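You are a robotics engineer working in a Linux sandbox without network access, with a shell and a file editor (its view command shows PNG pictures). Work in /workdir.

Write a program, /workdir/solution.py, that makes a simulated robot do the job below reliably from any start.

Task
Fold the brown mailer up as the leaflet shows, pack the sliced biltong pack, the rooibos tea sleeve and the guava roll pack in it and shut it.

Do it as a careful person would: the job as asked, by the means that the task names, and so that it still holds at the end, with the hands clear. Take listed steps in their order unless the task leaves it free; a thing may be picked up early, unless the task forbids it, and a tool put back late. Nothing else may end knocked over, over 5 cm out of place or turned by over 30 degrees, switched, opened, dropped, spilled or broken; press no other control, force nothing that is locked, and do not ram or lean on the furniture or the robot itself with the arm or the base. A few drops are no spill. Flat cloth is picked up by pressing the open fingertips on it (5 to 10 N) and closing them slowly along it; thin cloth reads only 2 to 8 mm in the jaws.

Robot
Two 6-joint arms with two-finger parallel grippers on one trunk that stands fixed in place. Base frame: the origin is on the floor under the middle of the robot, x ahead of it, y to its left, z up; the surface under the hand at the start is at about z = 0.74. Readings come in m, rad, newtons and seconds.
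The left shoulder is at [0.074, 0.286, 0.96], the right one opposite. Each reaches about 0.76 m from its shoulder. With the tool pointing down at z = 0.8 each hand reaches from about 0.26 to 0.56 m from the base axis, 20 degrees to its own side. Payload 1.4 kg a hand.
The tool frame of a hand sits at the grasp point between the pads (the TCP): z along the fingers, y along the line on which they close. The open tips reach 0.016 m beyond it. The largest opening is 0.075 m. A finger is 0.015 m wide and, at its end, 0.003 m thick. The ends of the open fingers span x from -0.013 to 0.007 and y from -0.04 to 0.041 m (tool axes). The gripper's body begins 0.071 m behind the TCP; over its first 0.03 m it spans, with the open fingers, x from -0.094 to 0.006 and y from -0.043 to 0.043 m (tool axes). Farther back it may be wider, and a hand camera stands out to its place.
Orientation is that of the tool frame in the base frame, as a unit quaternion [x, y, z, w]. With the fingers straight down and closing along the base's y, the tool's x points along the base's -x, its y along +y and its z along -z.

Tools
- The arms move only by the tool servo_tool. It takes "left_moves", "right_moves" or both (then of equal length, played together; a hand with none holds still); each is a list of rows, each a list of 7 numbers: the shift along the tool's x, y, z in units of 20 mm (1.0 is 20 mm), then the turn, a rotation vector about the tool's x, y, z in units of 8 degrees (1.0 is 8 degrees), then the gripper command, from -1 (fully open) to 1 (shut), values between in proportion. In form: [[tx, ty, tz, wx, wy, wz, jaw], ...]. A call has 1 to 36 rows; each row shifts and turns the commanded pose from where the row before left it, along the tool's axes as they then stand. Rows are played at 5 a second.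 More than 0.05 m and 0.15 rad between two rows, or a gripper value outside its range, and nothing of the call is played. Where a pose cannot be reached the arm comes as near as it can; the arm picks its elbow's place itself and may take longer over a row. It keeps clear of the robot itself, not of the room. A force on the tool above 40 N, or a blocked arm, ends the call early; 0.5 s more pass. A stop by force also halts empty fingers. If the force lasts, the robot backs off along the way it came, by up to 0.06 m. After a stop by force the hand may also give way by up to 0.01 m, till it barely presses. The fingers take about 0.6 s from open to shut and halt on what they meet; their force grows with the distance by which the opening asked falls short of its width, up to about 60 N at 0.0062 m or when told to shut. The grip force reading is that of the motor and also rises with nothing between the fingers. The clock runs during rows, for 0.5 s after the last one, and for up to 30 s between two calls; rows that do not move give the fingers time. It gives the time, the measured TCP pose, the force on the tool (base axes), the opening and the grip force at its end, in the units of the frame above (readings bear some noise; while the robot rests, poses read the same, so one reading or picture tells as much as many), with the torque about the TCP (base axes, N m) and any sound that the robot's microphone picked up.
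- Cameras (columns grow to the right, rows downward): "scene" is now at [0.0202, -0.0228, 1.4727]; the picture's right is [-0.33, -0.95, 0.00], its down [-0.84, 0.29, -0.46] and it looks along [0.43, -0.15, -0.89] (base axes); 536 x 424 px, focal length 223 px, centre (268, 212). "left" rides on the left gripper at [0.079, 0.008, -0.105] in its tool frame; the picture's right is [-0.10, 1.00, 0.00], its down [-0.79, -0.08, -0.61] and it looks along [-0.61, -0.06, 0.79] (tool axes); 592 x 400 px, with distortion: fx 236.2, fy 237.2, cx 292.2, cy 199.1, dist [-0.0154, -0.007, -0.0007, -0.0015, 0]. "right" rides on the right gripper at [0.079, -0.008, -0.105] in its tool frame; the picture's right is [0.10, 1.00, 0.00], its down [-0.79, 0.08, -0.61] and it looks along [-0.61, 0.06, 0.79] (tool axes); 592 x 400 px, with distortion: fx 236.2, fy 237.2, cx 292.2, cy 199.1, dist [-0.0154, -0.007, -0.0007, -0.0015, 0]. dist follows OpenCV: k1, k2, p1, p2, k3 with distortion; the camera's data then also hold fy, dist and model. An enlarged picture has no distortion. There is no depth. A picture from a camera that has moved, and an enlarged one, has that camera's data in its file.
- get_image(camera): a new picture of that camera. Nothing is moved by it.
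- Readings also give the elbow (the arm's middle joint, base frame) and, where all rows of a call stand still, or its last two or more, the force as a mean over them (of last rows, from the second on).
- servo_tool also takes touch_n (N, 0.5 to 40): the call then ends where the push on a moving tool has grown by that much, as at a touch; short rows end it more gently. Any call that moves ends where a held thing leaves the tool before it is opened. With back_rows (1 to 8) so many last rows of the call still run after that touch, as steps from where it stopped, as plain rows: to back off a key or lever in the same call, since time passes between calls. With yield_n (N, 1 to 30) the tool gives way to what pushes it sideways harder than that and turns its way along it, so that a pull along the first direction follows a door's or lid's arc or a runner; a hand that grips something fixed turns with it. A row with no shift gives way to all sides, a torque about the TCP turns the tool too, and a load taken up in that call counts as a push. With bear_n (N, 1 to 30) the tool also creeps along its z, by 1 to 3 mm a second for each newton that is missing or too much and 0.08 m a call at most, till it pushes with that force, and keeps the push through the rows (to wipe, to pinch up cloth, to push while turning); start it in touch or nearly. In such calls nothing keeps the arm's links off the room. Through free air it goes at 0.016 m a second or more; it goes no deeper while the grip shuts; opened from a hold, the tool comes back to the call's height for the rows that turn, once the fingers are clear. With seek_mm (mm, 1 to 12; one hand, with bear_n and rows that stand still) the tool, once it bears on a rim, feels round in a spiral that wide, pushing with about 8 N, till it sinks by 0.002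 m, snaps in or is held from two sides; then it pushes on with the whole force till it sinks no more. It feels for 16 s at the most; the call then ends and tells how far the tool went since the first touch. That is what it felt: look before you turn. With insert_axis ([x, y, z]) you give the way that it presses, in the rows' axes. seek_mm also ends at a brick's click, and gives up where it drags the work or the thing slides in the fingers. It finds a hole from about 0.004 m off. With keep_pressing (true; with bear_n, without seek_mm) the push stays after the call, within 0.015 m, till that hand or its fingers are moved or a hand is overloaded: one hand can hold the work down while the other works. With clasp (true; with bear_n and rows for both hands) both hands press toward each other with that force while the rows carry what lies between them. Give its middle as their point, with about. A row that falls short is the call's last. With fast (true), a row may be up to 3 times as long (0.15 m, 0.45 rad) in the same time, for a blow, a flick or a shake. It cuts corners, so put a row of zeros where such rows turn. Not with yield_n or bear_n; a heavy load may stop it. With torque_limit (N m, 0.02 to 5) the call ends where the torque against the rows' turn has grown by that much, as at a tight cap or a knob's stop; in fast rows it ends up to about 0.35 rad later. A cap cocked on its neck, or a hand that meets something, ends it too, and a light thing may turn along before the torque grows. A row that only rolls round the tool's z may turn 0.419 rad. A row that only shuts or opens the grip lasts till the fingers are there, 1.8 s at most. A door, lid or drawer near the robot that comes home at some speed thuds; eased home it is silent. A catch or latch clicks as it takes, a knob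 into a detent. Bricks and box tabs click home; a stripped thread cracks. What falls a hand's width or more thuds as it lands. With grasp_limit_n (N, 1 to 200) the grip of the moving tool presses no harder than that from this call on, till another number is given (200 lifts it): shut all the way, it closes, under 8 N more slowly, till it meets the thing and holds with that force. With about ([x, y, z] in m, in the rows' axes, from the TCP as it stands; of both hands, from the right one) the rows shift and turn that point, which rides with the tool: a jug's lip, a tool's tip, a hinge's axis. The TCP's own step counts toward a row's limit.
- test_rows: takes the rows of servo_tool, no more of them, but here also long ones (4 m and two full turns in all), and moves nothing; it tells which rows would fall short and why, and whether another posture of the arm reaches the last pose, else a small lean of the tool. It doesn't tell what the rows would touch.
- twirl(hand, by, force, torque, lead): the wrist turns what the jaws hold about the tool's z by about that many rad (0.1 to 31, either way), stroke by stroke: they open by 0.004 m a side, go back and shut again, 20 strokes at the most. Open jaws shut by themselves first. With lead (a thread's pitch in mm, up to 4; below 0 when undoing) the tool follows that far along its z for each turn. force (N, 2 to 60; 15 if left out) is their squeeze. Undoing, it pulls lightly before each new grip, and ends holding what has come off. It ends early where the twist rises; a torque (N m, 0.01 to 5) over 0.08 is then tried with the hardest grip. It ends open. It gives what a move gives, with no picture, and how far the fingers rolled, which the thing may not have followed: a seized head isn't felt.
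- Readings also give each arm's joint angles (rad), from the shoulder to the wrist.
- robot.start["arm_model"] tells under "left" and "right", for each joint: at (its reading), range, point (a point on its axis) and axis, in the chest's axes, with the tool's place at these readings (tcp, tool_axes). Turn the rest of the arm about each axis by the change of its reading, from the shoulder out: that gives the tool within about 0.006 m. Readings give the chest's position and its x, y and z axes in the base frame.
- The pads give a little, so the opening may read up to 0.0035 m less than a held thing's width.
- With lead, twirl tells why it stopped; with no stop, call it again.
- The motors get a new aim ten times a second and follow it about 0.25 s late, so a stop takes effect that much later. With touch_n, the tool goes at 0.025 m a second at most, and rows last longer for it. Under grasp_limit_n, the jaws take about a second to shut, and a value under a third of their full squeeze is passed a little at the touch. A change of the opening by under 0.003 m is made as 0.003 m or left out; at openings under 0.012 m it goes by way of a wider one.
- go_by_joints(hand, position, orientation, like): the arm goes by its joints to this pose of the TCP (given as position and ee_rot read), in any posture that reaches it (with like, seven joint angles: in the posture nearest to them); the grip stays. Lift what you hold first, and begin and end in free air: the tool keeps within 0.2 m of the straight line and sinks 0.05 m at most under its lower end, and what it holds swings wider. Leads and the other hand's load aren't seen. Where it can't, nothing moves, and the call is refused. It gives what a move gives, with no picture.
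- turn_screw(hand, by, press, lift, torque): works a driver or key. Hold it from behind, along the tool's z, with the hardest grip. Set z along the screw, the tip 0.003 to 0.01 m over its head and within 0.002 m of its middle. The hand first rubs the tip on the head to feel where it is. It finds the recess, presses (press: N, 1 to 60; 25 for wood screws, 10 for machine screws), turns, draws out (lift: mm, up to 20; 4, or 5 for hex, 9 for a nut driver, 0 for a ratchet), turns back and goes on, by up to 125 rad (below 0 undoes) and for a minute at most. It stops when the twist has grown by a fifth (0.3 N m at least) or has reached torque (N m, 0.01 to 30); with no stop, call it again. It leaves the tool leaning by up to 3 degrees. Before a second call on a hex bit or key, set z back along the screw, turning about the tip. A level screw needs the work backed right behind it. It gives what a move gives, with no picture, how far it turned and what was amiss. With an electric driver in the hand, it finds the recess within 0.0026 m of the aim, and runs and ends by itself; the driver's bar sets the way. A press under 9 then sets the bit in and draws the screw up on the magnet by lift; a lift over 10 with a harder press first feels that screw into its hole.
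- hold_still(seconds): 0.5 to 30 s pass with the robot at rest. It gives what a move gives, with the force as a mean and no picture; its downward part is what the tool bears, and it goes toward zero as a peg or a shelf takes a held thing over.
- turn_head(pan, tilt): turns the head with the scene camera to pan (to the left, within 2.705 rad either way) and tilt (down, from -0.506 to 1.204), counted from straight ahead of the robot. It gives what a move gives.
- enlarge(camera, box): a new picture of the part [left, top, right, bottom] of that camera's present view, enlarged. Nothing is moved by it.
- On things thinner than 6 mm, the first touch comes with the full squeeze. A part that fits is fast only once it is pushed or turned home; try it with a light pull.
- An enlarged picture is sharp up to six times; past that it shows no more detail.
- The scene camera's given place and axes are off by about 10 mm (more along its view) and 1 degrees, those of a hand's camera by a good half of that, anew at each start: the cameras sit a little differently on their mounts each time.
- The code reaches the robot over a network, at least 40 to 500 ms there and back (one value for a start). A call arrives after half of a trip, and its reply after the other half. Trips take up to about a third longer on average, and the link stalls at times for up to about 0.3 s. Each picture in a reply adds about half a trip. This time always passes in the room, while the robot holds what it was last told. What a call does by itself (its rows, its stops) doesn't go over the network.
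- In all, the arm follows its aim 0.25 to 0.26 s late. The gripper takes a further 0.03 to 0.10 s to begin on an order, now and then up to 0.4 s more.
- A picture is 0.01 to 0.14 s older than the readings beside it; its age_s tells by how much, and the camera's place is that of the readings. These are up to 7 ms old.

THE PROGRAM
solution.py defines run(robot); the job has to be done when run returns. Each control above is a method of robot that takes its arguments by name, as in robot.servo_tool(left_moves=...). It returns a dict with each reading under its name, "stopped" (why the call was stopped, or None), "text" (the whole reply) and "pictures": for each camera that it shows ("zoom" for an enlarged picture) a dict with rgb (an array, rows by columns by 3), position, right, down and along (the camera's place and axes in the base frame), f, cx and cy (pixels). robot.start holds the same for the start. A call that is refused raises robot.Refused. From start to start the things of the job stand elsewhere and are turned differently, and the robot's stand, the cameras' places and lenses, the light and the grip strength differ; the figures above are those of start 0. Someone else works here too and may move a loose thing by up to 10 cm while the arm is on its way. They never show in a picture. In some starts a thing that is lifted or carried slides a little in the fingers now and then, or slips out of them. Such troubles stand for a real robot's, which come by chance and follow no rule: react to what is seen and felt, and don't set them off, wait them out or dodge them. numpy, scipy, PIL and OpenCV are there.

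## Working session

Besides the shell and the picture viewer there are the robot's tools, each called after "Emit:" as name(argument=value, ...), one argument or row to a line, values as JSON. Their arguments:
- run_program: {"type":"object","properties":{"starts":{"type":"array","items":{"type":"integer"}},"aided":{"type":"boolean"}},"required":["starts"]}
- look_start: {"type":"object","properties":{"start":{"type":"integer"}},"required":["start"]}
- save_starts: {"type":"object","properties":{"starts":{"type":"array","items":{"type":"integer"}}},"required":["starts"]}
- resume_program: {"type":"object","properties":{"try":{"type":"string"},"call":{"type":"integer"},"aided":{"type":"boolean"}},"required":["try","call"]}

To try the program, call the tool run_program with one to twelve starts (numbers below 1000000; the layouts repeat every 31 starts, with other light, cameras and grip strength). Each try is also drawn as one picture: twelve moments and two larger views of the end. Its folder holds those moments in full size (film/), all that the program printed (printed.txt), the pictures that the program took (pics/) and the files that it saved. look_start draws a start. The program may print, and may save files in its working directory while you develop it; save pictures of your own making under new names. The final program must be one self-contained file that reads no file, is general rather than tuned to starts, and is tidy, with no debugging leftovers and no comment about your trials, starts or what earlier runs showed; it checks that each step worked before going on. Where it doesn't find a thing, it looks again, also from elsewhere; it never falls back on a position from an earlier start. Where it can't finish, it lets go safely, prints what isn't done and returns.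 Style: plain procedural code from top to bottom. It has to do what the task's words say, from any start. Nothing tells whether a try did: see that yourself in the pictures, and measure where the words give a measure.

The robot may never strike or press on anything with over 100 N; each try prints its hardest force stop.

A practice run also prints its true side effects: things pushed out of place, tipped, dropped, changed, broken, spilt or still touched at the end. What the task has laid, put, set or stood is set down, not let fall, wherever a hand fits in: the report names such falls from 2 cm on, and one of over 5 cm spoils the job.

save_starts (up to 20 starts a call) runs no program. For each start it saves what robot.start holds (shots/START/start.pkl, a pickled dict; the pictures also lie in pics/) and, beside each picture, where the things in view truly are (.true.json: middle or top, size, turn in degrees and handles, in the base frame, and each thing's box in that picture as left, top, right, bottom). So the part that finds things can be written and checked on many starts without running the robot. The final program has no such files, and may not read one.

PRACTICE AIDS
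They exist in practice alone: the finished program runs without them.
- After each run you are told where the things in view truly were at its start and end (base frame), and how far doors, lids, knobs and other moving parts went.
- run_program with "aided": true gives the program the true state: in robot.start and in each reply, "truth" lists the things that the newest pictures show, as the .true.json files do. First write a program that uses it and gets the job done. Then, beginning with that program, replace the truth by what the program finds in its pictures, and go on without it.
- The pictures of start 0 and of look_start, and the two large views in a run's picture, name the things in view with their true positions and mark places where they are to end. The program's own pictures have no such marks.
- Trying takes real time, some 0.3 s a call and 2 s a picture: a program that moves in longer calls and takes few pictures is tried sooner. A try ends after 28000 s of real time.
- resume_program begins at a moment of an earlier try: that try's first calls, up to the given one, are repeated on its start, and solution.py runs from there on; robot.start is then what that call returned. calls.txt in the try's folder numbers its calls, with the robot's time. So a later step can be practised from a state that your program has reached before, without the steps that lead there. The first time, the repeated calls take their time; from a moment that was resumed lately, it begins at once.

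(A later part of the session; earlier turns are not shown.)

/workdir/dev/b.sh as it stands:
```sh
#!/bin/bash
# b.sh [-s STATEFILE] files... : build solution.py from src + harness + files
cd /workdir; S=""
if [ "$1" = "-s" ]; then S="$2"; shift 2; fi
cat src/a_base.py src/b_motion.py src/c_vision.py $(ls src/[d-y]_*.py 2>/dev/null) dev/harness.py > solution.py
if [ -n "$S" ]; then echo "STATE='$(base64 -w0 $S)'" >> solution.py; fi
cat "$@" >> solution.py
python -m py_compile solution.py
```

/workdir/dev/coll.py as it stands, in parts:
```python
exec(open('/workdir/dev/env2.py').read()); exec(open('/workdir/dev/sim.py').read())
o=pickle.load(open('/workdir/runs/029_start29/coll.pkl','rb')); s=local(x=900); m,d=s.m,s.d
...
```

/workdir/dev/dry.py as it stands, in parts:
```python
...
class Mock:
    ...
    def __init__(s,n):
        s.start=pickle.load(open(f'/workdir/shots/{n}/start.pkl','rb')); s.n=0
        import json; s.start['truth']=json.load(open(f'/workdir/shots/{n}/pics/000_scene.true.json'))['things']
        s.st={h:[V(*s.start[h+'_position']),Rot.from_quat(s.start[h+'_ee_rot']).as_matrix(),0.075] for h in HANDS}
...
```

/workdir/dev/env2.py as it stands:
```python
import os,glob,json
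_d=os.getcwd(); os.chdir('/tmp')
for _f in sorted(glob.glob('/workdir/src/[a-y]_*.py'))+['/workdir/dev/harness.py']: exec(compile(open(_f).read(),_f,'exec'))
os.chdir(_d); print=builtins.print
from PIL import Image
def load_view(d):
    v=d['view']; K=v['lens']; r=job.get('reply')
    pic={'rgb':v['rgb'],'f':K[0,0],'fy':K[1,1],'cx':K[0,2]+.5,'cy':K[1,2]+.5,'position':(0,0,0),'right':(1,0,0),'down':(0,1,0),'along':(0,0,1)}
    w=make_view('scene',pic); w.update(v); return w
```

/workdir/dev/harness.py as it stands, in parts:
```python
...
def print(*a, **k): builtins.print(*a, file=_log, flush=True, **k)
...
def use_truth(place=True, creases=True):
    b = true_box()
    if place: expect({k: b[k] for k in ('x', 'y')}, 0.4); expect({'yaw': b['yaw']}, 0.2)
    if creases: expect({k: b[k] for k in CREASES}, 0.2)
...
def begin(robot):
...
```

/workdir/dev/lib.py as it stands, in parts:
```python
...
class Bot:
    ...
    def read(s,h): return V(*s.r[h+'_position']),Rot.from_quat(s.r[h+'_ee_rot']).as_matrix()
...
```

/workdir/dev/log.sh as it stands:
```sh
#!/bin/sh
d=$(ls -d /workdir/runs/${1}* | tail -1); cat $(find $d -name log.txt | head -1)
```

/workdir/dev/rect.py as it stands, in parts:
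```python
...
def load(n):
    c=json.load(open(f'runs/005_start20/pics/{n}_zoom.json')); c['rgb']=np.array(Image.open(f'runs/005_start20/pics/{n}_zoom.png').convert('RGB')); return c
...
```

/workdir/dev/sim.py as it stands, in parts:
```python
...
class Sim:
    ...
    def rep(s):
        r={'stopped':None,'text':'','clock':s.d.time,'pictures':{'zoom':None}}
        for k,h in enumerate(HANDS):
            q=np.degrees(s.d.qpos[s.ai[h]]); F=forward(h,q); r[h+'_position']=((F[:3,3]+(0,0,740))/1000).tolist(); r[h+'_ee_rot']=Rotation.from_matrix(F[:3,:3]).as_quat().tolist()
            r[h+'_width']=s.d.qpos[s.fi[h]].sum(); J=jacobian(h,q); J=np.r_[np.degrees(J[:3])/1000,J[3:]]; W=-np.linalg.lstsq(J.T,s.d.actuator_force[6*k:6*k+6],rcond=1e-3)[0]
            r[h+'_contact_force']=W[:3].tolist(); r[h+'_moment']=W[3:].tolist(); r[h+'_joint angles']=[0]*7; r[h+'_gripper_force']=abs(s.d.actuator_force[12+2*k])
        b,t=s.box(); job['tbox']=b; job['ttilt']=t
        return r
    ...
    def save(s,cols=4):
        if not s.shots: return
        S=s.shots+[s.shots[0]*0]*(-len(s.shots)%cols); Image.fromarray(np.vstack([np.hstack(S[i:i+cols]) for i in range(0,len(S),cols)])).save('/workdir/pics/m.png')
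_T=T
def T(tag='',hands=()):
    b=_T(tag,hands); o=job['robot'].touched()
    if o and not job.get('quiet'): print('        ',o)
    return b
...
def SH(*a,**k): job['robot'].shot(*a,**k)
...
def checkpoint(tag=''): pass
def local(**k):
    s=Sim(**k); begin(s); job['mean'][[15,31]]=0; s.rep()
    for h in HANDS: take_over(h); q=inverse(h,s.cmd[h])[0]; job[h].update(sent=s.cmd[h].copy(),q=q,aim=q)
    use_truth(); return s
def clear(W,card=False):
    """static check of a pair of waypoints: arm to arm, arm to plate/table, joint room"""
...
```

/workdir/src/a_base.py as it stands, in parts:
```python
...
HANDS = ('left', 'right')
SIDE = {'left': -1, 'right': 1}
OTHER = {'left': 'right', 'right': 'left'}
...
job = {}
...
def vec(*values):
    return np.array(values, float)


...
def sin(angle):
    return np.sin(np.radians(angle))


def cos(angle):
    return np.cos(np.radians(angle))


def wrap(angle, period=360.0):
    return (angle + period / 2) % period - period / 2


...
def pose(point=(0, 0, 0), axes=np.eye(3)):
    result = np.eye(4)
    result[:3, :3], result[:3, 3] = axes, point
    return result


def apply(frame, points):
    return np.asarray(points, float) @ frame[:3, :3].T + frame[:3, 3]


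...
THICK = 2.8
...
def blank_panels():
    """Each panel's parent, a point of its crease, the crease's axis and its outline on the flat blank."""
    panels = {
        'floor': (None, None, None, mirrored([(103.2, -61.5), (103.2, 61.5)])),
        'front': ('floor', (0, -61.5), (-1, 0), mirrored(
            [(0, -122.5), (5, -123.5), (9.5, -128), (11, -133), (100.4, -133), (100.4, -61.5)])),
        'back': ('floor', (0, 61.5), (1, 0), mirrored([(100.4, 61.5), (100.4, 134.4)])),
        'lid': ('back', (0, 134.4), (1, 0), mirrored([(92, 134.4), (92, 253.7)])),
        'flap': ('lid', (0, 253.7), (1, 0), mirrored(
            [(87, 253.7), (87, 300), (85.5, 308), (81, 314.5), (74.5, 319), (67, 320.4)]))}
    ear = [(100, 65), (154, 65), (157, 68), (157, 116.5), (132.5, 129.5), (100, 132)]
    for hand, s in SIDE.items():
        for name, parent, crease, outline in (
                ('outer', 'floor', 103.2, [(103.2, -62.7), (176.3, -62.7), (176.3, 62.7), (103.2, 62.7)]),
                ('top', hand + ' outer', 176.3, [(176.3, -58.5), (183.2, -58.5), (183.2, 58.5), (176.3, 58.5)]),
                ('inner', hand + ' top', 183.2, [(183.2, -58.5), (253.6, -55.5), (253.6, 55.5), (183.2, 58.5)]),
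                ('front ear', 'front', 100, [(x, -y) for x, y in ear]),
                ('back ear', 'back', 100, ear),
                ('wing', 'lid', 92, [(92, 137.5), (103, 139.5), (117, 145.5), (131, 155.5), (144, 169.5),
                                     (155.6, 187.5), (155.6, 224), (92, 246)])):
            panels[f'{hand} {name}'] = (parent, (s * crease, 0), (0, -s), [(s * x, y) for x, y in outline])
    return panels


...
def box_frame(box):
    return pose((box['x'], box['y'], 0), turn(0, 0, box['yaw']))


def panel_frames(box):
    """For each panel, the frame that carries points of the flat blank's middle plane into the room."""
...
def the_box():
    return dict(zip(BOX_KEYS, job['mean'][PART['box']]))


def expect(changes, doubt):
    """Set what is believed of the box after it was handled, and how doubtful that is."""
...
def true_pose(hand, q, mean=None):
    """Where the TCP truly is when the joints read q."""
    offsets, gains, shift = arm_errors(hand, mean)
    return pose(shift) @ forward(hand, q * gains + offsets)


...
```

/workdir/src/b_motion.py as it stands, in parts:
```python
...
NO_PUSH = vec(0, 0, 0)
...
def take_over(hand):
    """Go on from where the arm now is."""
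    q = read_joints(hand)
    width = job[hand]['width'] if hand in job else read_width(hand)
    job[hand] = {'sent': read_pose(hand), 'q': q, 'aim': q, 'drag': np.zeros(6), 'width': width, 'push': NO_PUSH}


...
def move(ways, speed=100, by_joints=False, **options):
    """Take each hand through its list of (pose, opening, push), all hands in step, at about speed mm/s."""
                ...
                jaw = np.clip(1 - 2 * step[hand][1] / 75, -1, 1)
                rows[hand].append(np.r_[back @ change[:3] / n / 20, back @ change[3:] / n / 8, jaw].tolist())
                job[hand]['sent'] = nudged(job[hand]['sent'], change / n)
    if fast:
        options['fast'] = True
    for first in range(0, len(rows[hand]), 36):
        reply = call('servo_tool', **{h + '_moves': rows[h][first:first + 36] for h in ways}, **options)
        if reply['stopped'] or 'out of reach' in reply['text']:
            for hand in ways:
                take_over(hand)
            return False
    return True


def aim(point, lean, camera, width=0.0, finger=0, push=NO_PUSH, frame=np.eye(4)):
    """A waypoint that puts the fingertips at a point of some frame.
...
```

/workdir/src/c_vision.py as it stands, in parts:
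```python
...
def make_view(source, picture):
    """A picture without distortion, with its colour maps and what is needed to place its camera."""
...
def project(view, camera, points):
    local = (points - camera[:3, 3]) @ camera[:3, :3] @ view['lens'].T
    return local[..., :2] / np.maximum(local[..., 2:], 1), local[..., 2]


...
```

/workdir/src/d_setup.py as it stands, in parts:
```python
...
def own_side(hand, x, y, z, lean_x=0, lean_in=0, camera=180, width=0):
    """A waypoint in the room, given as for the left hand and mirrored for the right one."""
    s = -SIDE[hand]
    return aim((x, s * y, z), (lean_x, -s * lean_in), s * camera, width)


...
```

```bash
cd /workdir && cat dev/rect.py; ls shots/29 shots/29/pics; python - <<'E'
exec(open('/workdir/dev/env2.py').read())
import pickle
ims=[]
for n in range(0,31,2):
    st=pickle.load(open(f'/workdir/shots/{n}/start.pkl','rb')); v=make_view('scene',st['pictures']['scene'])
    xs,ys=np.meshgrid(np.arange(1100,0,-4.),np.arange(800,-900,-4.),indexing='ij')
    px,d=project(v,v['given'],np.stack([xs,ys,0*xs],-1)); im=cv2.remap(v['rgb'],px[...,0].astype('f'),px[...,1].astype('f'),1)
    for x in (400,800): im[(1100-x)//4,::3]=255
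    im[::3,200]=255; cv2.putText(im,str(n),(5,15),0,.5,(255,255,0)); ims.append(im)
Image.fromarray(np.vstack([np.hstack(ims[i:i+4]) for i in range(0,16,4)])).save('/workdir/pics/m.png')
E
```

```text
import json,numpy as np,cv2
from PIL import Image
from scipy.spatial.transform import Rotation as Rot
from scipy.optimize import least_squares
def load(n):
    c=json.load(open(f'runs/005_start20/pics/{n}_zoom.json')); c['rgb']=np.array(Image.open(f'runs/005_start20/pics/{n}_zoom.png').convert('RGB')); return c
def proj(c,P,d=np.zeros(6)):
    W=np.c_[0.338+P[:,1]/1000,-0.005-P[:,0]/1000,np.full(len(P),0.7428)]
    q=(W-c['position']-d[:3])@Rot.from_rotvec(d[3:]).as_matrix()@np.c_[c['right'],c['down'],c['along']]
    return np.c_[c['cx']+c['f']*q[:,0]/q[:,2],c['cy']+c['f']*q[:,1]/q[:,2]]
S=2.5
X,Y=np.meshgrid(np.arange(-275,275,1/S),np.arange(335,-150,-1/S))
def rect(c,d=np.zeros(6)):
    uv=proj(c,np.c_[X.ravel(),Y.ravel()],d).astype(np.float32)-0.5
    return cv2.remap(c['rgb'],uv[:,0].reshape(X.shape),uv[:,1].reshape(X.shape),cv2.INTER_CUBIC)
if __name__=='__main__':
    out=rect(load('007'))
    for n in ('010','008','009'):
        r=rect(load(n)); m=cv2.erode((r.sum(2)>0).astype(np.uint8),np.ones((9,9)))>0; out[m]=r[m]
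    Image.fromarray(out).save('pics/rect.png'); print(out.shape)
shots/29:
pics
start.pkl

shots/29/pics:
000_left.json
000_left.png
000_left.true.json
000_right.json
000_right.png
000_right.true.json
000_scene.json
000_scene.png
000_scene.true.json
```

View /workdir/pics/m.png

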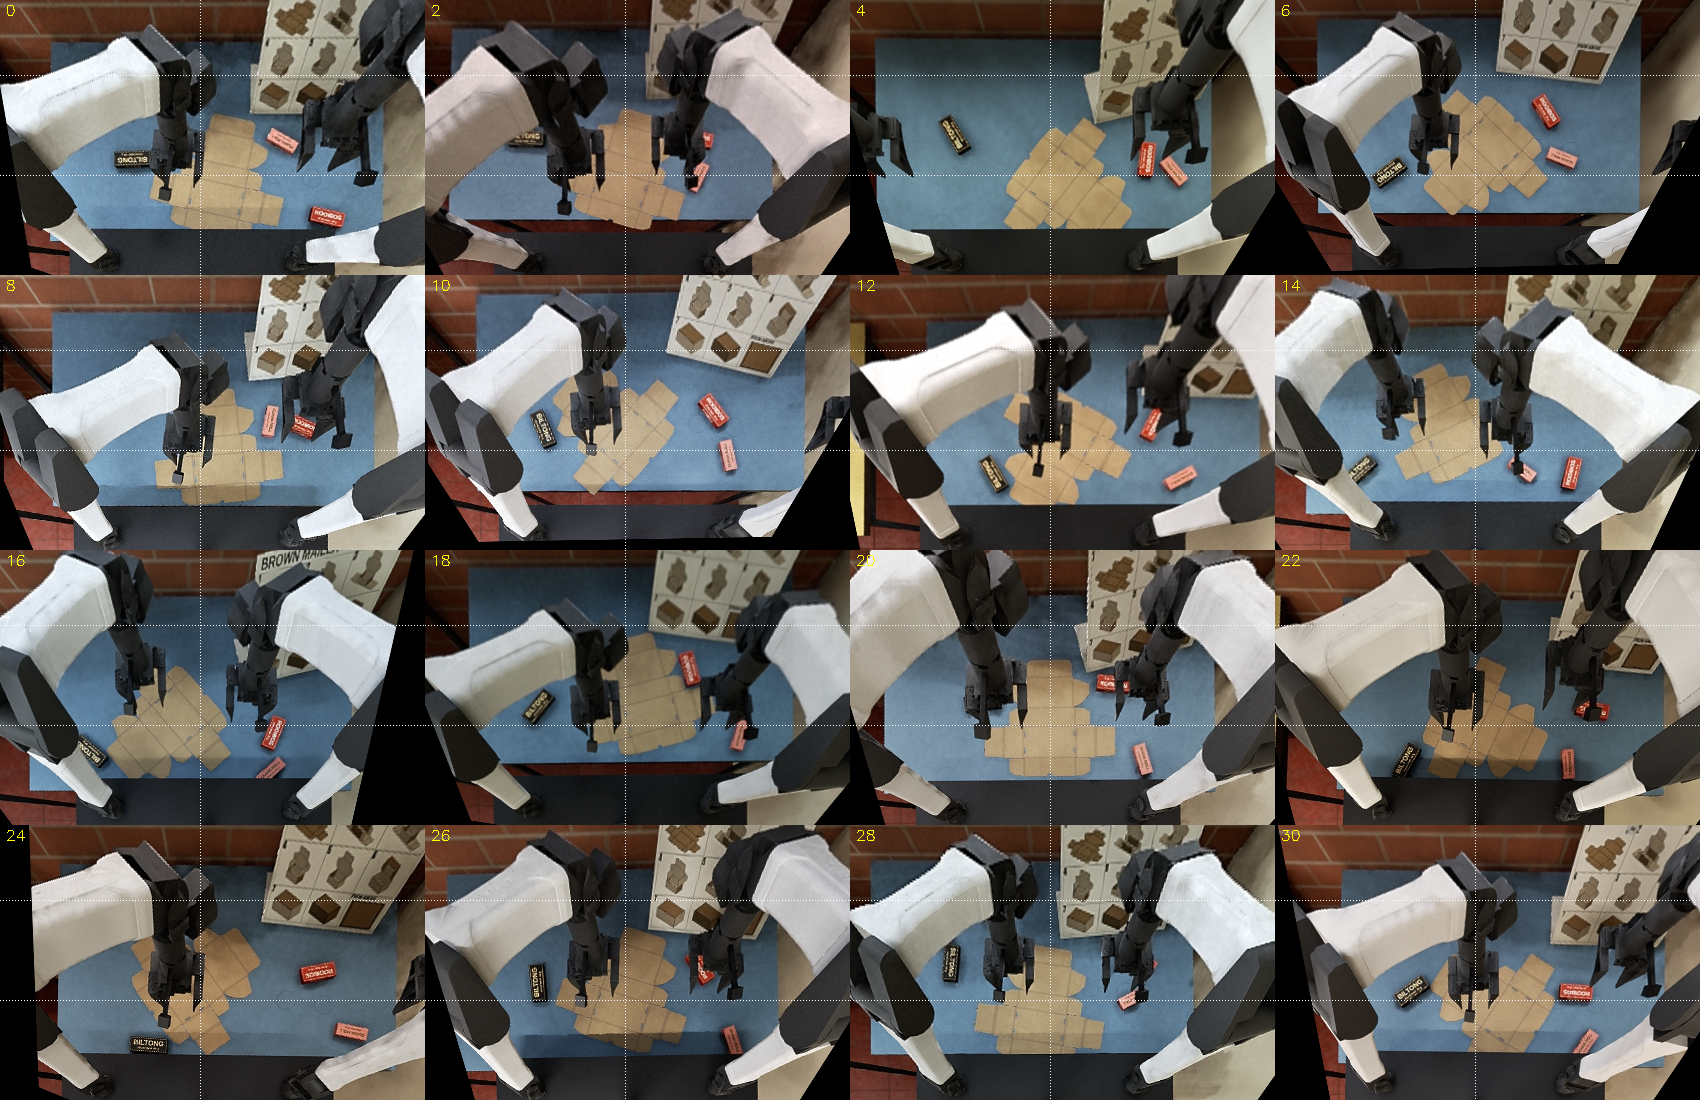

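```bash
cd /workdir && cat > src/e_fold.py <<'E'


# ---------------------------------------------------------------- poses at the box

WALL_SIDE = {'front': -1, 'back': 1}


def shaped(angles):
    """The panels' frames in the box's frame, with some creases at other angles than they now are."""
    return panel_frames({**the_box(), 'x': 0, 'y': 0, 'yaw': 0, **angles})


def at_box(point, lean=(0, 0), width=0.0, finger=0, push=NO_PUSH, camera=270):
    """A waypoint in the box's frame.  With the usual camera bearing, finger is -1 on the right and 1 on the left."""
    return aim(point, lean, camera, width, finger, push, box_frame(the_box()))


def eased(waypoint, back=0.0, up=0.0, width=None):
    """A waypoint without its push, drawn back along the fingers and raised."""
    frame = pose((0, 0, up)) @ waypoint[0] @ pose((0, 0, -back))
    return frame, waypoint[1] if width is None else float(width), NO_PUSH


def here(hand):
    return true_pose(hand, job[hand]['q']), job[hand]['width'], NO_PUSH


def holding(hand, x, y, push):
    """Both fingertips pressing the card down."""
    return at_box((x, y, THICK), (0, 0), 50, 0, push)


def go_to(targets, height=60):
    """Take hands up from where they are and across to points above their targets."""
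    def above(waypoint):
        return eased(waypoint, up=max(0, height - apply(waypoint[0], (0, 0, 16))[2]))
    move({hand: [here(hand), above(here(hand)), above(target)] for hand, target in targets.items()}, 250)


# ---------------------------------------------------------------- starting the creases

def pad_on_edge(hand, crease, panel, point, angle, gap, push=NO_PUSH):
    """The pad of the open hand's outer finger at the end of a panel; the push is along the panel, off it and down."""
    s = SIDE[hand]
    frame = shaped({crease: angle})[panel]
    tip = apply(frame, (s * (point[0] + gap), point[1], -THICK / 2))
    force = -s * push[0] * frame[:3, 0] + push[1] * frame[:3, 2] - vec(0, 0, push[2])
    return at_box(tip, (-9 * s, 0), 45, -s, force)


def lift_edge(hand, crease, panel, point, hold, resists, top):
    """Raise a flat panel by the friction of a pad pressed against its end, far enough to leave a gap under it."""
    s, other = SIDE[hand], OTHER[hand]
    press = 2.5 + 1.4 * resists

    def pad(angle, gap, *push):
        return pad_on_edge(hand, crease, panel, point, angle, gap, push or NO_PUSH)
    held = holding(other, *hold, (s * press / 2, 0, -12))
    go_to({other: held, hand: pad(0, 8)})
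    move({other: [eased(held, up=6), held], hand: [eased(pad(0, 8), up=8), pad(0, 8, 0, 0, 2)]}, 80)
    move({hand: [pad(0, -2, press, 0, 2), pad(0, -2, press, 0, 0)]
          + [pad(angle, -2, press, resists * min(1, angle / 10), 0) for angle in np.linspace(0, top, 7)[1:]]}, 40)
    T('lifted', [hand])
    move({hand: [pad(top, 0), pad(0.8 * top, 18)]}, 80)
    expect({crease: 0.54 * (top - 12)}, 8)


def sweep_ear(hand, wall):
    """With shut fingers, lay an ear that is a little raised over onto its wall, so that it stands up when let go."""
    s, ear = SIDE[hand], f'{hand} {wall} ear'
    y, start = 98 * WALL_SIDE[wall], the_box()[ear]

    def behind(angle, gap=0.0, force=0.0):
        frame, steep = shaped({ear: angle})[ear], max(angle, 55)
        tip = (apply(frame, (s * 157, y, -THICK / 2)) - np.interp(angle, (15, 90), (9, 15)) * vec(s * cos(steep), 0, sin(steep))
               + (3 + gap) * vec(s * sin(steep), 0, -cos(steep)))
        lean = np.interp(angle, (20, 90, 170), (32, 20, 10))
        return at_box(tip, (-s * lean, 0), push=force * (frame[:3, 2] - vec(s * max(0, cos(angle)), 0, 0)))
    ready = behind(start, 12)
    move({hand: [eased(ready, 15), ready]}, 100)
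    move({hand: [behind(angle, 0, min(2, (angle - start) / 10)) for angle in np.linspace(start, 180, 10)]
          + [behind(180, 0, 3)]}, 70)
    T('swept', [hand]); SH()
    move({hand: [behind(angle) for angle in (165, 135, 105)] + [eased(behind(85, 10), up=25)]}, 150)
    expect({ear: 85}, 8)


def crease_ear(hand, wall):
    ear, y = f'{hand} {wall} ear', 98 * WALL_SIDE[wall]
    lift_edge(hand, ear, ear, (157, y), (-65 * SIDE[hand], y), 1.5, 42)
    T('let go'); use_truth()
    sweep_ear(hand, wall)
    T(ear); use_truth()
E
cat > dev/g1.py <<'E'
def ears():
    for hand in HANDS: lift_edge(hand, hand + ' outer', hand + ' inner', (253.6, 0), (-20 * SIDE[hand], 0), 1.2, 36); T('side'); use_truth()
    for hand, wall in (('right', 'back'), ('left', 'back'), ('left', 'front'), ('right', 'front')): crease_ear(hand, wall)
def run(robot):
    begin(robot); use_truth(); ears(); checkpoint()
E
cat > dev/L.py <<'E'
import sys
exec(open('/workdir/dev/env2.py').read()); exec(open('/workdir/dev/sim.py').read())
for _f in sys.argv[1].split(','): exec(open(f'/workdir/dev/{_f}.py').read())
exec(sys.argv[2])
if 's' in globals() and hasattr(s,'save'): s.save()
E
time python dev/L.py g1 "s=local(x=420,y=10,yaw=-90); ears()"
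```

```text
[3] lifted (420,10,-90.0) Lo=2 Lt=2 Li=2 | l tip[-183.8   -0.6   91. ] e[17.  -0.5 -0.1] F[-0.6 -0.8 -2.6] w45.0
         L:pad>Linner:5 L:tip>table:20 R:pad>floor:10 R:tip>floor:10
[4] side (420,10,-90.0) Lo=2 Lt=2 Li=2
         R:pad>floor:7 R:tip>floor:7
[7] lifted (420,10,-90.0) Lo=2 Lt=2 Li=2 Ro=2 Rt=2 Ri=2 | r tip[183.7  -0.4  91.2] e[-17.2  -0.4   0.1] F[ 0.6 -0.8 -2.6] w45.0
         L:pad>floor:8 L:tip>floor:8 R:pad>floor:7 R:pad>Rinner:5 R:tip>floor:7 R:tip>table:23
[8] side (420,10,-90.0) Lo=2 Lt=2 Li=2 Ro=2 Rt=2 Ri=2
         L:pad>floor:7 L:tip>floor:7
  IK [9] left -13.3 [-24.1  72.7  28.   79.2  -0.   24.1]
  LIMIT 9 {'left': (np.float64(-8.0), array([-26.9,  72.7,  28. ,  79.8,   0.3,  26.8])), 'right': (np.float64(-0.4), array([ 15.6,  69.1,  35.6,  73.5,   8.3, -15.9]))}
  IK [10] left -9.9 [-24.1  78.2  28.   73.8  -0.   24.1]
  LIMIT 10 {'left': (np.float64(-8.0), array([-24. ,  74.6,  28. ,  77.3,   0.3,  23.8])), 'right': (np.float64(2.8), array([ 15.6,  69.3,  38.8,  70.2,   8.3, -15.9]))}
  IK [11] right 1.4 [ 17.9  72.4  32.5  72.3   8.6 -18.1]
  LIMIT 11 {'right': (np.float64(-3.9), array([ 19.5,  73.6,  32.1,  71. ,  11.7, -19.4]))}
[11] lifted (420,10,-90.0) Lo=2 Lt=2 Li=2 Ro=2 Rt=2 Ri=2 Rbe=36 | r tip[124.   97.3  37.5] e[ 4.  -0.6 -3.1] F[ 12.6 -24.9  -0.7] w45.2
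         L:pad>back:7 L:pad>floor:7 L:pad>Lbackear:2 L:tip>back:8 L:tip>floor:7 L:tip>Lbackear:2 R:pad>Rbackear:6 R:tip>table:6
  LIMIT 12 {'right': (np.float64(-2.8), array([ 17.6,  71.5,  33.2,  72.7,   8.2, -17.6]))}
[12] let go (420,10,-90.0) Lo=2 Lt=2 Li=2 Ro=2 Rt=2 Ri=2 Rbe=15
         L:pad>back:7 L:pad>Lbackear:1 L:tip>back:7 L:tip>Lbackear:1 R:pad>Rbackear:4
  IK [14] right -6.1 [ 23.7  78.7  28.   69.2   9.1 -24. ]
  LIMIT 14 {'right': (np.float64(-8.0), array([ 21.4,  76.8,  28. ,  70.5,  13.9, -21.9]))}
[14] swept (420,10,-90.0) Lo=2 Lt=2 Li=2 Ro=2 Rt=2 Ri=2 Rbe=178 | r tip[61.6 92.6  4.9] e[-1.2  5.4 -0. ] F[ 1.6 -2.4  4.4] w-0.0
         L:pad>back:8 L:pad>Lbackear:2 L:tip>back:7 L:tip>Lbackear:2 R:pad>Rbackear:0 R:tip>Rbackear:4 R:tip>table:2
  IK [15] right -5.5 [ 23.3  77.6  28.   70.1   9.8 -23.6]
  LIMIT 15 {'right': (np.float64(-8.0), array([ 23.1,  76.7,  28. ,  70.2,  10.1, -23.3]))}
[15] right back ear (420,10,-90.0) Lo=2 Lt=2 Li=2 Ro=2 Rt=2 Ri=2 Rbe=93
         L:pad>back:6 L:pad>Lbackear:1 L:tip>back:6 L:tip>Lbackear:1 R:tip>Rbackear:3
  IK [16] right -17.5 [ 26.   72.9  28.   79.1  -0.  -26. ]
  IK [16] left -3.8 [-24.1  72.3  28.   79.6  -0.   24.1]
  LIMIT 16 {'left': (np.float64(-8.0), array([-24. ,  77.9,  28. ,  73.3,   0.4,  23.8])), 'right': (np.float64(-8.0), array([ 20.4,  72.7,  28. ,  76.1,   9.4, -20.9]))}
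  IK [17] right -14.1 [ 26.   78.2  28.   73.7  -0.  -26. ]
  LIMIT 17 {'right': (np.float64(-8.0), array([ 26.2,  74.7,  28. ,  77.1,  -0.4, -26.3]))}
  LIMIT 18 {'left': (np.float64(2.3), array([-17.4,  70.5,  38.3,  68.3, -11.8,  17.3]))}
[18] lifted (420,10,-90.0) Lo=2 Lt=2 Li=2 Lbe=36 Ro=2 Rt=2 Ri=2 Rbe=92 | l tip[-123.9   97.8   37.7] e[-4.  -0.2 -2.9] F[-10.  -18.7   0.2] w45.2
         L:pad>back:6 L:pad>Lbackear:6 L:tip>back:6 L:tip>Lbackear:1 L:tip>table:22 R:pad>back:7 R:pad>Rbackear:1 R:tip>back:6
  LIMIT 19 {'left': (np.float64(2.8), array([-15.5,  68.4,  38.8,  70. ,  -8.3,  15.5]))}
[19] let go (420,10,-90.0) Lo=2 Lt=2 Li=2 Lbe=16 Ro=2 Rt=2 Ri=2 Rbe=92
         L:pad>Lbackear:4 R:pad>back:8 R:pad>Rbackear:1 R:tip>back:7
  IK [21] left -2.5 [-21.8  78.7  28.   69.5  -9.3  22.1]
  LIMIT 21 {'left': (np.float64(-8.0), array([-20.8,  77.8,  28. ,  70.7, -11.3,  21.2]))}
[21] swept (420,10,-90.0) Lo=2 Lt=2 Li=2 Lbe=178 Ro=2 Rt=2 Ri=2 Rbe=93 | l tip[-59.6  96.9   4.4] e[ 0.1  3.3 -1. ] F[-0.3  0.8  4.6] w-0.0
         L:pad>Lbackear:1 L:tip>Lbackear:3 L:tip>table:1 R:pad>back:9 R:pad>Rbackear:3 R:tip>back:8
  IK [22] left -2.0 [-21.3  77.5  28.   70.5  -9.9  21.6]
  LIMIT 22 {'left': (np.float64(-8.0), array([-21.2,  76.6,  28. ,  70.7, -10.2,  21.3]))}
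[22] left back ear (420,10,-90.0) Lo=2 Lt=2 Li=2 Lbe=94 Ro=2 Rt=2 Ri=2 Rbe=93
         L:tip>Lbackear:3 R:pad>back:9 R:pad>Rbackear:3 R:tip>back:8
  IK [23] right -3.8 [ 26.   72.3  28.   79.6   0.  -26. ]
  LIMIT 23 {'right': (np.float64(-8.0), array([ 25.9,  78. ,  28. ,  73.2,  -0.4, -25.7]))}
[25] lifted (420,10,-90.0) Lo=2 Lt=2 Li=2 Lfe=38 Lbe=92 Ro=2 Rt=2 Ri=2 Rbe=92 | l tip[-122.7  -97.9   39.4] e[-2.7  0.  -1.3] F[-5.2 -0.2 -1.7] w45.2
         L:pad>Lfrontear:5 L:tip>table:17 R:pad>back:7 R:pad>front:9 R:pad>Rbackear:3 R:tip>back:6 R:tip>front:9
[26] let go (420,10,-90.0) Lo=2 Lt=2 Li=2 Lfe=17 Lbe=92 Ro=2 Rt=2 Ri=2 Rbe=92
         L:pad>Lfrontear:4 R:pad>front:8 R:tip>front:8
[28] swept (420,10,-90.0) Lo=2 Lt=2 Li=2 Lfe=168 Lbe=92 Ro=2 Rt=2 Ri=2 Rbe=92 | l tip[-62.3 -90.9  11.1] e[-4.5  6.9  5.3] F[-8.  -1.7  9. ] w0.0
         L:tip>Lfrontear:3 L:tip>table:5 L:wrist>R:wrist:16 R:pad>front:9 R:tip>front:11
[29] left front ear (420,10,-90.0) Lo=2 Lt=2 Li=2 Lfe=88 Lbe=92 Ro=2 Rt=2 Ri=2 Rbe=92
         L:tip>Lfrontear:3 L:wrist>R:wrist:10 R:pad>front:8 R:tip>front:10
[32] lifted (420,10,-90.0) Lo=2 Lt=2 Li=2 Lfe=82 Lbe=92 Ro=2 Rt=2 Ri=2 Rfe=38 Rbe=92 | r tip[122.7 -97.4  39.3] e[ 2.9  0.5 -1.4] F[ 5.3 -0.2 -1.6] w45.2
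         L:finger>Lfrontear:0 L:pad>front:7 L:tip>front:7 R:pad>front:7 R:pad>Rfrontear:5 R:tip>front:7 R:tip>table:13
[33] let go (420,10,-90.0) Lo=2 Lt=2 Li=2 Lfe=82 Lbe=92 Ro=2 Rt=2 Ri=2 Rfe=17 Rbe=92
         L:finger>Lfrontear:0 L:pad>front:8 L:tip>front:8 R:pad>Rfrontear:4
[35] swept (420,10,-90.0) Lo=2 Lt=2 Li=2 Lfe=80 Lbe=92 Ro=2 Rt=2 Ri=2 Rfe=167 Rbe=92 | r tip[ 62.2 -91.   11.5] e[4.4 6.8 5.7] F[ 8.1 -1.9  9. ] w0.0
         L:finger>Lfrontear:0 L:pad>front:9 L:tip>front:11 L:wrist>R:wrist:12 R:tip>Rfrontear:4 R:tip>table:3
[36] right front ear (420,10,-90.0) Lo=2 Lt=2 Li=2 Lfe=82 Lbe=92 Ro=2 Rt=2 Ri=2 Rfe=88 Rbe=92
         L:finger>Lfrontear:0 L:pad>front:8 L:tip>front:10 L:wrist>R:wrist:8 R:tip>Rfrontear:4
real	0m12.230s
user	0m12.340s
sys	0m0.064s
```

```bash
cd /workdir && python - <<'E'
p='src/e_fold.py'; s=open(p).read()
s=s.replace('''def holding(hand, x, y, push):
    """Both fingertips pressing the card down."""
    return at_box((x, y, THICK), (0, 0), 50, 0, push)
''','''def reaching(y):
    """How far a hand leans forward to reach so far back on the blank."""
    return np.interp(y, (0, 90), (0, 14))


def holding(hand, x, y, push):
    """Shut fingers pressing the card down."""
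    return at_box((x, y, THICK), (-20 * SIDE[hand], reaching(y) + 4), push=push)
''')
s=s.replace("return at_box(tip, (-9 * s, 0), 45, -s, force)","return at_box(tip, (-9 * s, reaching(point[1])), 45, -s, force)")
s=s.replace("return at_box(tip, (-s * lean, 0), push","return at_box(tip, (-s * lean, reaching(y)), push")
s=s.replace("y, start = 98 * WALL_SIDE[wall]","y, start = 90 * WALL_SIDE[wall]").replace("ear, y = f'{hand} {wall} ear', 98","ear, y = f'{hand} {wall} ear', 90").replace("(-65 * SIDE[hand], y), 1.5, 42)","(-45 * SIDE[hand], y), 1.5, 4.6, 42)")
s=s.replace("hold, resists, top):","hold, resists, press, top):").replace("    press = 2.5 + 1.4 * resists\n","")
s=s.replace("""    move({other: [eased(held, up=6), held], hand: [eased(pad(0, 8), up=8), pad(0, 8, 0, 0, 2)]}, 80)
    move({hand: [pad(0, -2, press, 0, 2),""","""    move({other: [eased(held, up=4), held], hand: [eased(pad(0, 8), up=8), eased(pad(0, 8), up=3)]}, 100)
    move({hand: [pad(0, 7, 0, 0, 2), pad(0, -2, press, 0, 2),""")
open(p,'w').write(s)
p='dev/g1.py'; s=open(p).read()
s=s.replace("1.2, 36)","1.2, 6, 36)")
open(p,'w').write(s)
E
time python dev/L.py g1 "s=local(x=405,y=10,yaw=-90); ears()" | cut -c1-200
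```

```text
[3] lifted (405,10,-90.0) Lt=5 Li=5 | l tip[-178.1   -1.1   90.4] e[22.7 -1.  -0.8] F[-0.6 -0.7 -2.7] w45.0
         L:pad>Linner:6 L:tip>table:10 R:tip>floor:23
[4] side (405,10,-90.0) Lt=5 Li=5
         R:tip>floor:13
[7] lifted (405,10,-90.0) Lt=5 Li=5 Rt=5 Ri=5 | r tip[178.1  -0.8  90.7] e[-22.9  -0.8  -0.6] F[ 0.6 -0.7 -2.7] w45.0
         L:tip>floor:30 R:pad>Rinner:6 R:tip>floor:12 R:tip>table:27
[8] side (405,10,-90.0) Lt=5 Li=5 Rt=5 Ri=5
         L:tip>floor:13
[11] lifted (405,10,-90.0) Lt=5 Li=5 Rt=5 Ri=5 Rbe=36 | r tip[124.1  89.3  38.4] e[ 4.1 -0.2 -2.2] F[ 5.6 -1.  -1. ] w45.2
         L:tip>back:14 L:tip>floor:12 R:pad>Rbackear:5 R:tip>table:9
[12] let go (405,10,-90.0) Lt=5 Li=5 Rt=5 Ri=5 Rbe=15
         L:tip>back:18 R:pad>Rbackear:4
[14] swept (405,10,-90.0) Lt=5 Li=5 Rt=5 Ri=5 Rbe=179 | r tip[60.1 89.2  4.6] e[ 2.  -0.7 -1.2] F[0.8 0.1 4.9] w-0.0
         L:tip>back:13 R:pad>Rbackear:1 R:tip>Rbackear:3 R:tip>table:2
[15] right back ear (405,10,-90.0) Lt=5 Li=5 Rt=5 Ri=5 Rbe=94
         L:tip>back:13 R:tip>Rbackear:3
[18] lifted (405,10,-90.0) Lt=5 Li=5 Lbe=37 Rt=5 Ri=5 Rbe=93 | l tip[-123.8   90.    38.9] e[-3.8  0.4 -1.8] F[-5.5 -0.9 -1. ] w45.2
         L:pad>Lbackear:5 L:tip>back:13 L:tip>table:13 R:tip>back:18
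[19] let go (405,10,-90.0) Lt=5 Li=5 Lbe=16 Rt=5 Ri=5 Rbe=93
         L:pad>Lbackear:4 R:tip>back:16
[21] swept (405,10,-90.0) Lt=5 Li=5 Lbe=179 Rt=5 Ri=5 Rbe=93 | l tip[-59.8  89.9   4.9] e[-1.7 -0.1 -0.9] F[-0.7  0.2  4.9] w-0.0
         L:tip>Lbackear:3 L:tip>table:3 R:tip>back:13
[22] left back ear (405,10,-90.0) Lt=5 Li=5 Lbe=94 Rt=5 Ri=5 Rbe=93
         L:tip>Lbackear:3 R:tip>back:30
[25] lifted (405,10,-90.0) Lt=5 Li=5 Lfe=38 Lbe=93 Rt=5 Ri=5 Rbe=93 | l tip[-122.7  -89.5   39.4] e[-2.8  0.4 -1.3] F[-5.2 -0.1 -1.7] w45.2
         L:pad>Lfrontear:6 L:tip>table:17 R:tip>back:13 R:tip>front:14
[26] let go (405,10,-90.0) Lt=5 Li=5 Lfe=17 Lbe=93 Rt=5 Ri=5 Rbe=93
         L:pad>Lfrontear:4 R:tip>front:13
[28] swept (405,10,-90.0) Lt=5 Li=5 Lfe=178 Lbe=92 Rt=5 Ri=5 Rbe=93 | l tip[-59.5 -90.6   4.8] e[-1.4 -0.6 -1. ] F[-1.7 -1.1  5.4] w-0.0
         L:pad>Lfrontear:1 L:tip>Lfrontear:3 L:tip>table:5 R:tip>front:13
[29] left front ear (405,10,-90.0) Lt=5 Li=5 Lfe=93 Lbe=92 Rt=5 Ri=5 Rbe=93
         L:pad>Lfrontear:1 L:tip>Lfrontear:3 R:tip>front:13
[32] lifted (405,10,-90.0) Lt=5 Li=5 Lfe=92 Lbe=92 Rt=5 Ri=5 Rfe=38 Rbe=93 | r tip[122.7 -89.2  39.3] e[ 2.8  0.7 -1.3] F[ 5.3 -0.1 -1.6] w45.2
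         L:tip>front:26 R:pad>Rfrontear:7 R:tip>front:12 R:tip>table:9
[33] let go (405,10,-90.0) Lt=5 Li=5 Lfe=92 Lbe=92 Rt=5 Ri=5 Rfe=17 Rbe=93
         L:tip>front:14 R:pad>Rfrontear:4
[35] swept (405,10,-90.0) Lt=5 Li=5 Lfe=92 Lbe=92 Rt=5 Ri=5 Rfe=178 Rbe=93 | r tip[ 59.3 -90.4   4.8] e[ 1.3 -0.3 -1. ] F[ 1.7 -1.   5.3] w-0.0
         L:tip>front:13 R:pad>Rfrontear:1 R:tip>Rfrontear:3 R:tip>table:8
[36] right front ear (405,10,-90.0) Lt=5 Li=5 Lfe=92 Lbe=92 Rt=5 Ri=5 Rfe=93 Rbe=93
         L:tip>front:13 R:pad>Rfrontear:2 R:tip>Rfrontear:3
real	0m10.261s
user	0m10.379s
sys	0m0.069s
```

```bash
cd /workdir && cat > dev/g1.py <<'E'
def ears():
    lift_edge('left', 'left outer', 'left inner', (253.6, 0), (20, 0), 1.2, 4, 36); T('side'); use_truth()
    lift_edge('right', 'right top', 'right inner', (253.6, 0), (-20, 0), 1.9, 5.5, 48); T('side'); use_truth()
    for hand, wall in (('right', 'back'), ('left', 'back'), ('left', 'front'), ('right', 'front')): crease_ear(hand, wall)
def run(robot):
    begin(robot); use_truth(); move({hand: [own_side(hand, 380, 200, 100, 0, 0, 180)] for hand in HANDS}, 250, by_joints=True); ears(); checkpoint()
E
job=1; python dev/L.py g1 "s=local(x=405,y=10,yaw=-90); job['quiet']=1; ears()" | cut -c1-200 | head -4; dev/b.sh -s runs/019_start29/state023.pkl dev/g1.py
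```

```text
[3] lifted (405,10,-90.0) Lo=2 Lt=2 Li=2 | l tip[-185.1   -0.3   91.3] e[15.9 -0.3  0.2] F[-0.6 -0.7 -2.7] w45.0
[4] side (405,10,-90.0) Lo=2 Lt=2 Li=2
[7] lifted (405,10,-90.0) Lo=2 Lt=2 Li=2 Rt=23 Ri=24 | r tip[208.6  -0.1  58.3] e[ 2.7 -0.1 -1.6] F[ 5.5 -0.8 -0.5] w45.2
[8] side (405,10,-90.0) Lo=2 Lt=2 Li=2 Rt=8 Ri=8
```

Emit:
resume_program(
  try="019_start29",
  call=23,
  aided=true,
)

```text
start 29: the program ran to its end; ended at 109 s after 37 calls; force stops 1, the hardest at 40 N; side effects: home parcel front is still touched; picture: runs/030_start29/film.png
truly, at the start (base frame, m): brown mailer middle [0.405, -0.014, 0.741], turned -89.0 degrees; sliced biltong pack middle [0.619, 0.365, 0.748], turned -82.0 degrees; brown mailer inside top [0.409, -0.014, 0.743], turned -89.0 degrees; rooibos tea sleeve middle [0.627, -0.298, 0.749], turned 152.0 degrees; guava roll pack middle [0.371, -0.407, 0.748], turned -63.0 degrees; brown mailer left front ear middle [0.306, 0.111, 0.741], turned to -0.0 degrees (shut 90.0, open 0.0); brown mailer left outer wall middle [0.402, 0.126, 0.741], turned to 0.0 degrees (shut 90.0, open 0.0); brown mailer left wall top middle [0.401, 0.165, 0.741], turned to 0.0 degrees (shut 90.0, open 0.0); brown mailer right front ear middle [0.312, -0.144, 0.741], turned to -0.0 degrees (shut 90.0, open 0.0); brown mailer front wall middle [0.308, -0.017, 0.741], turned to 0.0 degrees (shut 90.0, open 0.0); brown mailer left inner wall middle [0.4, 0.205, 0.741], turned to 0.0 degrees (shut 90.0, open 0.0); brown mailer right outer wall middle [0.409, -0.154, 0.741], turned to -0.0 degrees (shut 90.0, open 0.0); brown mailer right wall top middle [0.41, -0.194, 0.741], turned to 0.0 degrees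 (shut 90.0, open 0.0); brown mailer left back ear middle [0.499, 0.116, 0.741], turned to 0.0 degrees (shut 90.0, open 0.0); brown mailer right inner wall middle [0.411, -0.233, 0.741], turned to 0.0 degrees (shut 90.0, open 0.0); brown mailer back wall middle [0.504, -0.012, 0.741], turned to -0.0 degrees (shut 90.0, open 0.0)
truly, at the end (base frame, m): brown mailer middle [0.413, -0.034, 0.742], turned -86.0 degrees; sliced biltong pack middle [0.619, 0.365, 0.748], turned -82.0 degrees; brown mailer inside top [0.417, -0.034, 0.743], turned -86.0 degrees; rooibos tea sleeve middle [0.627, -0.298, 0.749], turned 152.0 degrees; guava roll pack middle [0.371, -0.407, 0.748], turned -63.0 degrees; brown mailer front wall middle [0.315, -0.042, 0.741], turned to 0.0 degrees (shut 90.0, open 0.0); brown mailer left front ear middle [0.307, 0.086, 0.742], turned to 0.4 degrees (shut 90.0, open 0.0); brown mailer right front ear middle [0.326, -0.169, 0.742], turned to 0.0 degrees (shut 90.0, open 0.0); brown mailer left outer wall middle [0.402, 0.105, 0.742], turned to 0.2 degrees (shut 90.0, open 0.0); brown mailer right outer wall middle [0.423, -0.174, 0.742], turned to -0.0 degrees (shut 90.0, open 0.0); brown mailer right wall top middle [0.426, -0.214, 0.742], turned to 6.5 degrees (shut 90.0, open 0.0); brown mailer left wall top middle [0.399, 0.145, 0.742], turned to -0.2 degrees (shut 90.0, open 0.0); brown mailer right inner wall middle [0.429, -0.252, 0.749], turned to 4.2 degrees (shut 90.0, open 0.0); brown mailer left inner wall middle [0.396, 0.184, 0.742], turned to -0.3 degrees (shut 90.0, open 0.0); brown mailer left back ear middle [0.502, 0.072, 0.769], turned to 91.1 degrees (shut 90.0, open 0.0); brown mailer right back ear middle [0.516, -0.127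, 0.769], turned to 90.5 degrees (shut 90.0, open 0.0)
truly, parts that move: brown mailer left front ear turns from 90 (shut) to 0 (open) degrees: -0 at the start, -0 to 0.4 on the way, 0.4 at the end; brown mailer left outer wall turns from 90 (shut) to 0 (open) degrees: 0 at the start, 0 to 0.6 on the way, 0.2 at the end; brown mailer left wall top turns from 90 (shut) to 0 (open) degrees: 0 at the start, -0.5 to 0 on the way, -0.2 at the end; brown mailer right front ear turns from 90 (shut) to 0 (open) degrees: -0 at the start, -0 to -0 on the way, 0 at the end; brown mailer front wall turns from 90 (shut) to 0 (open) degrees: 0 at the start, 0 to 0 on the way, 0 at the end; brown mailer left inner wall turns from 90 (shut) to 0 (open) degrees: 0 at the start, -0.5 to 0 on the way, -0.3 at the end; brown mailer right outer wall turns from 90 (shut) to 0 (open) degrees: -0 at the start, -0 to 0.1 on the way, -0 at the end; brown mailer right wall top turns from 90 (shut) to 0 (open) degrees: 0 at the start, 0 to 25 on the way, 6.5 at the end
```

```bash
cd /workdir && dev/log.sh 030 | cut -c1-220
```

```text
[27] lifted (406,-14,-88.6)  | l tip[-187.4   -0.3   91. ] e[13.7  0.8 -0.2] F[-0.8  0.1 -0.4] w45.0
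[28] side (406,-14,-88.6) 
[31] lifted (406,-14,-88.6) Rt=25 Ri=20 | r tip[208.2  -0.8  56.2] e[ 2.5 -0.7 -3.7] F[ 4.9 -2.5  0.2] w45.0
[32] side (406,-14,-88.6) Rt=6 Ri=4
[35] lifted (406,-14,-88.6) Rt=6 Ri=4 Rbe=30 | r tip[124.6  88.7  34.4] e[ 4.9 -0.8 -6.3] F[ 4.8 -0.3 -1.1] w45.0
[36] let go (406,-14,-88.6) Rt=6 Ri=4 Rbe=9
[38] swept (406,-14,-88.7) Rt=6 Ri=4 Rbe=172 | r tip[60.2 90.6 10.4] e[2.2 0.4 4.6] F[ 2.1 -1.7  6. ] w0.0
[39] right back ear (406,-14,-88.7) Rt=6 Ri=4 Rbe=91
[42] lifted (406,-14,-88.6) Lbe=30 Rt=6 Ri=4 Rbe=91 | l tip[-122.5   87.2   34.1] e[-2.9 -2.3 -6.6] F[-4.4 -0.4 -0.2] w45.2
[43] let go (406,-14,-88.6) Lbe=9 Rt=6 Ri=4 Rbe=91
  ![44] stopped in row 4 (left hand): the force on the tool passed its limit at 40 N (the readings are from after the stop); the commanded pose is now the measured one []
[45] swept (407,-17,-89.1) Lbe=172 Rt=6 Ri=4 Rbe=90 | l tip[-64.2  89.4   8.2] e[-2.5  0.8  2.4] F[-1.7 -0.1  6.1] w0.0
[46] left back ear (407,-17,-88.8) Lbe=92 Rt=6 Ri=4 Rbe=90
[49] lifted (412,-30,-86.5) Lbe=91 Rt=6 Ri=4 Rbe=90 | l tip[-119.7  -87.1   39.1] e[15.8  2.  -1.8] F[-0.6  0.5 -1.9] w44.7
[50] let go (412,-30,-86.5) Lbe=91 Rt=6 Ri=4 Rbe=90
[52] swept (413,-34,-85.8) Lbe=91 Rt=6 Ri=4 Rbe=90 | l tip[-69.7 -91.5   2.4] e[-6.4 -1.4 -3.3] F[-3.4 -0.3  6. ] w0.0
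[53] left front ear (413,-34,-85.8) Lbe=91 Rt=6 Ri=4 Rbe=90
[56] lifted (413,-34,-85.8) Lbe=91 Rt=6 Ri=4 Rbe=90 | r tip[ 96.3 -65.8  77.2] e[-21.3  22.7  36. ] F[ 0.4 -0.  -1.5] w45.0
[57] let go (413,-34,-85.8) Lbe=91 Rt=6 Ri=4 Rbe=90
[59] swept (413,-34,-85.8) Lbe=91 Rt=6 Ri=4 Rbe=90 | r tip[ 54.  -64.7  39.6] e[-3.4 23.8 33.6] F[ 1.3 -1.6  0.8] w0.0
[60] right front ear (413,-34,-85.8) Lbe=91 Rt=6 Ri=4 Rbe=90
== checkpoint 60  t=109
```

```bash
cd /workdir && python - <<'E'
p='src/b_motion.py'; s=open(p).read()
s=s.replace("""            for hand in ways:
                take_over(hand)
            return False""","""            for hand in HANDS if reply['stopped'] else ways:
                take_over(hand)
            return False""")
open(p,'w').write(s)
p='src/e_fold.py'; s=open(p).read()
a=s.index("def sweep_ear"); 
s=s[:a]+'''def behind_edge(hand, panel, point, angles, gap=0.0, force=0.0):
    """Shut fingertips under the end of a raised panel or, once that is steep, against its outer face."""
    s = SIDE[hand]
    frame = shaped(angles)[panel]
    slope = np.degrees(np.arctan2(s * frame[2, 0], frame[0, 0])) % 360
    slope, steep = wrap(slope - 90) + 90, max(wrap(slope - 90) + 90, 55)
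    tip = (apply(frame, (s * point[0], point[1], -THICK / 2))
           - np.interp(slope, (15, 90), (9, 15)) * vec(s * cos(steep), 0, sin(steep))
           + (3 + gap) * vec(s * sin(steep), 0, -cos(steep)))
    tip[2] = max(tip[2], 2.5)
    lean = np.interp(slope, (20, 90, 170), (32, 20, 10))
    return at_box(tip, (-s * lean, reaching(point[1])), push=force * (frame[:3, 2] - vec(s * max(0, cos(slope)), 0, 0)))


def sweep_ear(hand, wall):
    """Lay an ear that is a little raised over onto its wall, so that it stands up when let go."""
    ear = f'{hand} {wall} ear'
    start = the_box()[ear]

    def behind(angle, gap=0.0, force=0.0):
        return behind_edge(hand, ear, (157, 90 * WALL_SIDE[wall]), {ear: angle}, gap, force)
    ready = behind(start, 12)
    move({hand: [eased(ready, 15), eased(ready, 5)]}, 100)
    move({hand: [ready] + [behind(angle, 0, min(2, (angle - start) / 10)) for angle in np.linspace(start, 180, 10)]
          + [behind(180, 0, 3)]}, 70)
    T('swept', [hand])
    move({hand: [behind(angle) for angle in (165, 135, 105)] + [eased(behind(85, 10), up=25)]}, 150)
    expect({ear: 90}, 8)


def crease_ear(hand, wall):
    ear, y = f'{hand} {wall} ear', 90 * WALL_SIDE[wall]
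    lift_edge(hand, ear, ear, (157, y), (-45 * SIDE[hand], y), 1.5, 4.6, 54)
    T('let go'); use_truth()
    sweep_ear(hand, wall)
    T(ear); use_truth()


def sweep_side(hand):
    """Push a side whose end is a little raised past upright, so that it stays half way up."""
    outer, top, inner = (f'{hand} {name}' for name in ('outer', 'top', 'inner'))
    start = the_box()

    def behind(angle, gap=0.0, force=0.0):
        return behind_edge(hand, inner, (253.6, 0), {outer: angle, top: start[top] + 5 * force,
                                                     inner: start[inner] + 4 * force}, gap, force)
    ready = behind(start[outer], 12)
    move({hand: [eased(ready, 15), eased(ready, 5)]}, 100)
    move({hand: [ready] + [behind(angle, 0, min(1.2, (angle - start[outer]) / 10))
                           for angle in np.linspace(start[outer], 100, 10)]}, 90)
    T('swept', [hand]); SH()
    move({hand: [behind(80), behind(60), eased(behind(45, 10), up=20)]}, 150)
    expect({outer: 50}, 8)


def start_side(hand):
    lift_edge(hand, hand + ' top', hand + ' inner', (253.6, 0), (-45 * SIDE[hand], 0), 1.9, 5.5, 56)
    T('let go'); use_truth()
    sweep_side(hand)
    T('side'); use_truth()


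# ---------------------------------------------------------------- raising the walls

def on_ear(hand, wall, angle, tilt, ear_angle=90, width=0.0, push=NO_PUSH):
    """A grip on an ear with its wall at this angle; tilt is the fingers' forward lean if the wall were flat."""
    s, t, ear = SIDE[hand], WALL_SIDE[wall], f'{hand} {wall} ear'
    tip = vec(s * 100, t * 97, THICK / 2 + 32) + 13 * vec(0, sin(tilt), -cos(tilt))
    grip = np.linalg.inv(shaped({wall: 0, ear: 90})[ear]) @ aim(tip, (0, tilt), 270)[0]
    frame = box_frame(the_box())
    return frame @ shaped({wall: angle, ear: ear_angle})[ear] @ grip, float(width), frame[:3, :3] @ vec(*push)
E
cat > /tmp/q.py <<'E'
for x in (405,430):
  s=local(x=x,y=10,yaw=-90,sets={'right outer':50,'right top':7,'right inner':5,'front':25,'back':25,**{f'{h} {w} ear':90 for h in HANDS for w in WALL_SIDE}})
  for wall,a in (('front',0),('front',30),('front',90),('back',0),('back',30),('back',90)):
    for e in (90,70):
        o=[]
        for ly in range(-50,61,10):
            W=on_ear('right',wall,a,ly-WALL_SIDE[wall]*a,e,30); c=clear({'right':W})
            o.append(f"{ly}:{min(c['r'],c['plate'][0],c['table'][0])}")
        print(x,wall,a,e,' '.join(o))
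E
python dev/L.py g1 "exec(open('/tmp/q.py').read())"
```

```text
  File "<stdin>", line 10
    s=s[:a]+'''def behind_edge(hand, panel, point, angles, gap=0.0, force=0.0):
            ^
SyntaxError: unterminated triple-quoted string literal (detected at line 80)
Traceback (most recent call last):
  File "/workdir/dev/L.py", line 4, in <module>
    exec(sys.argv[2])
    ~~~~^^^^^^^^^^^^^
  File "<string>", line 1, in <module>
  File "<string>", line 7, in <module>
NameError: name 'on_ear' is not defined
```

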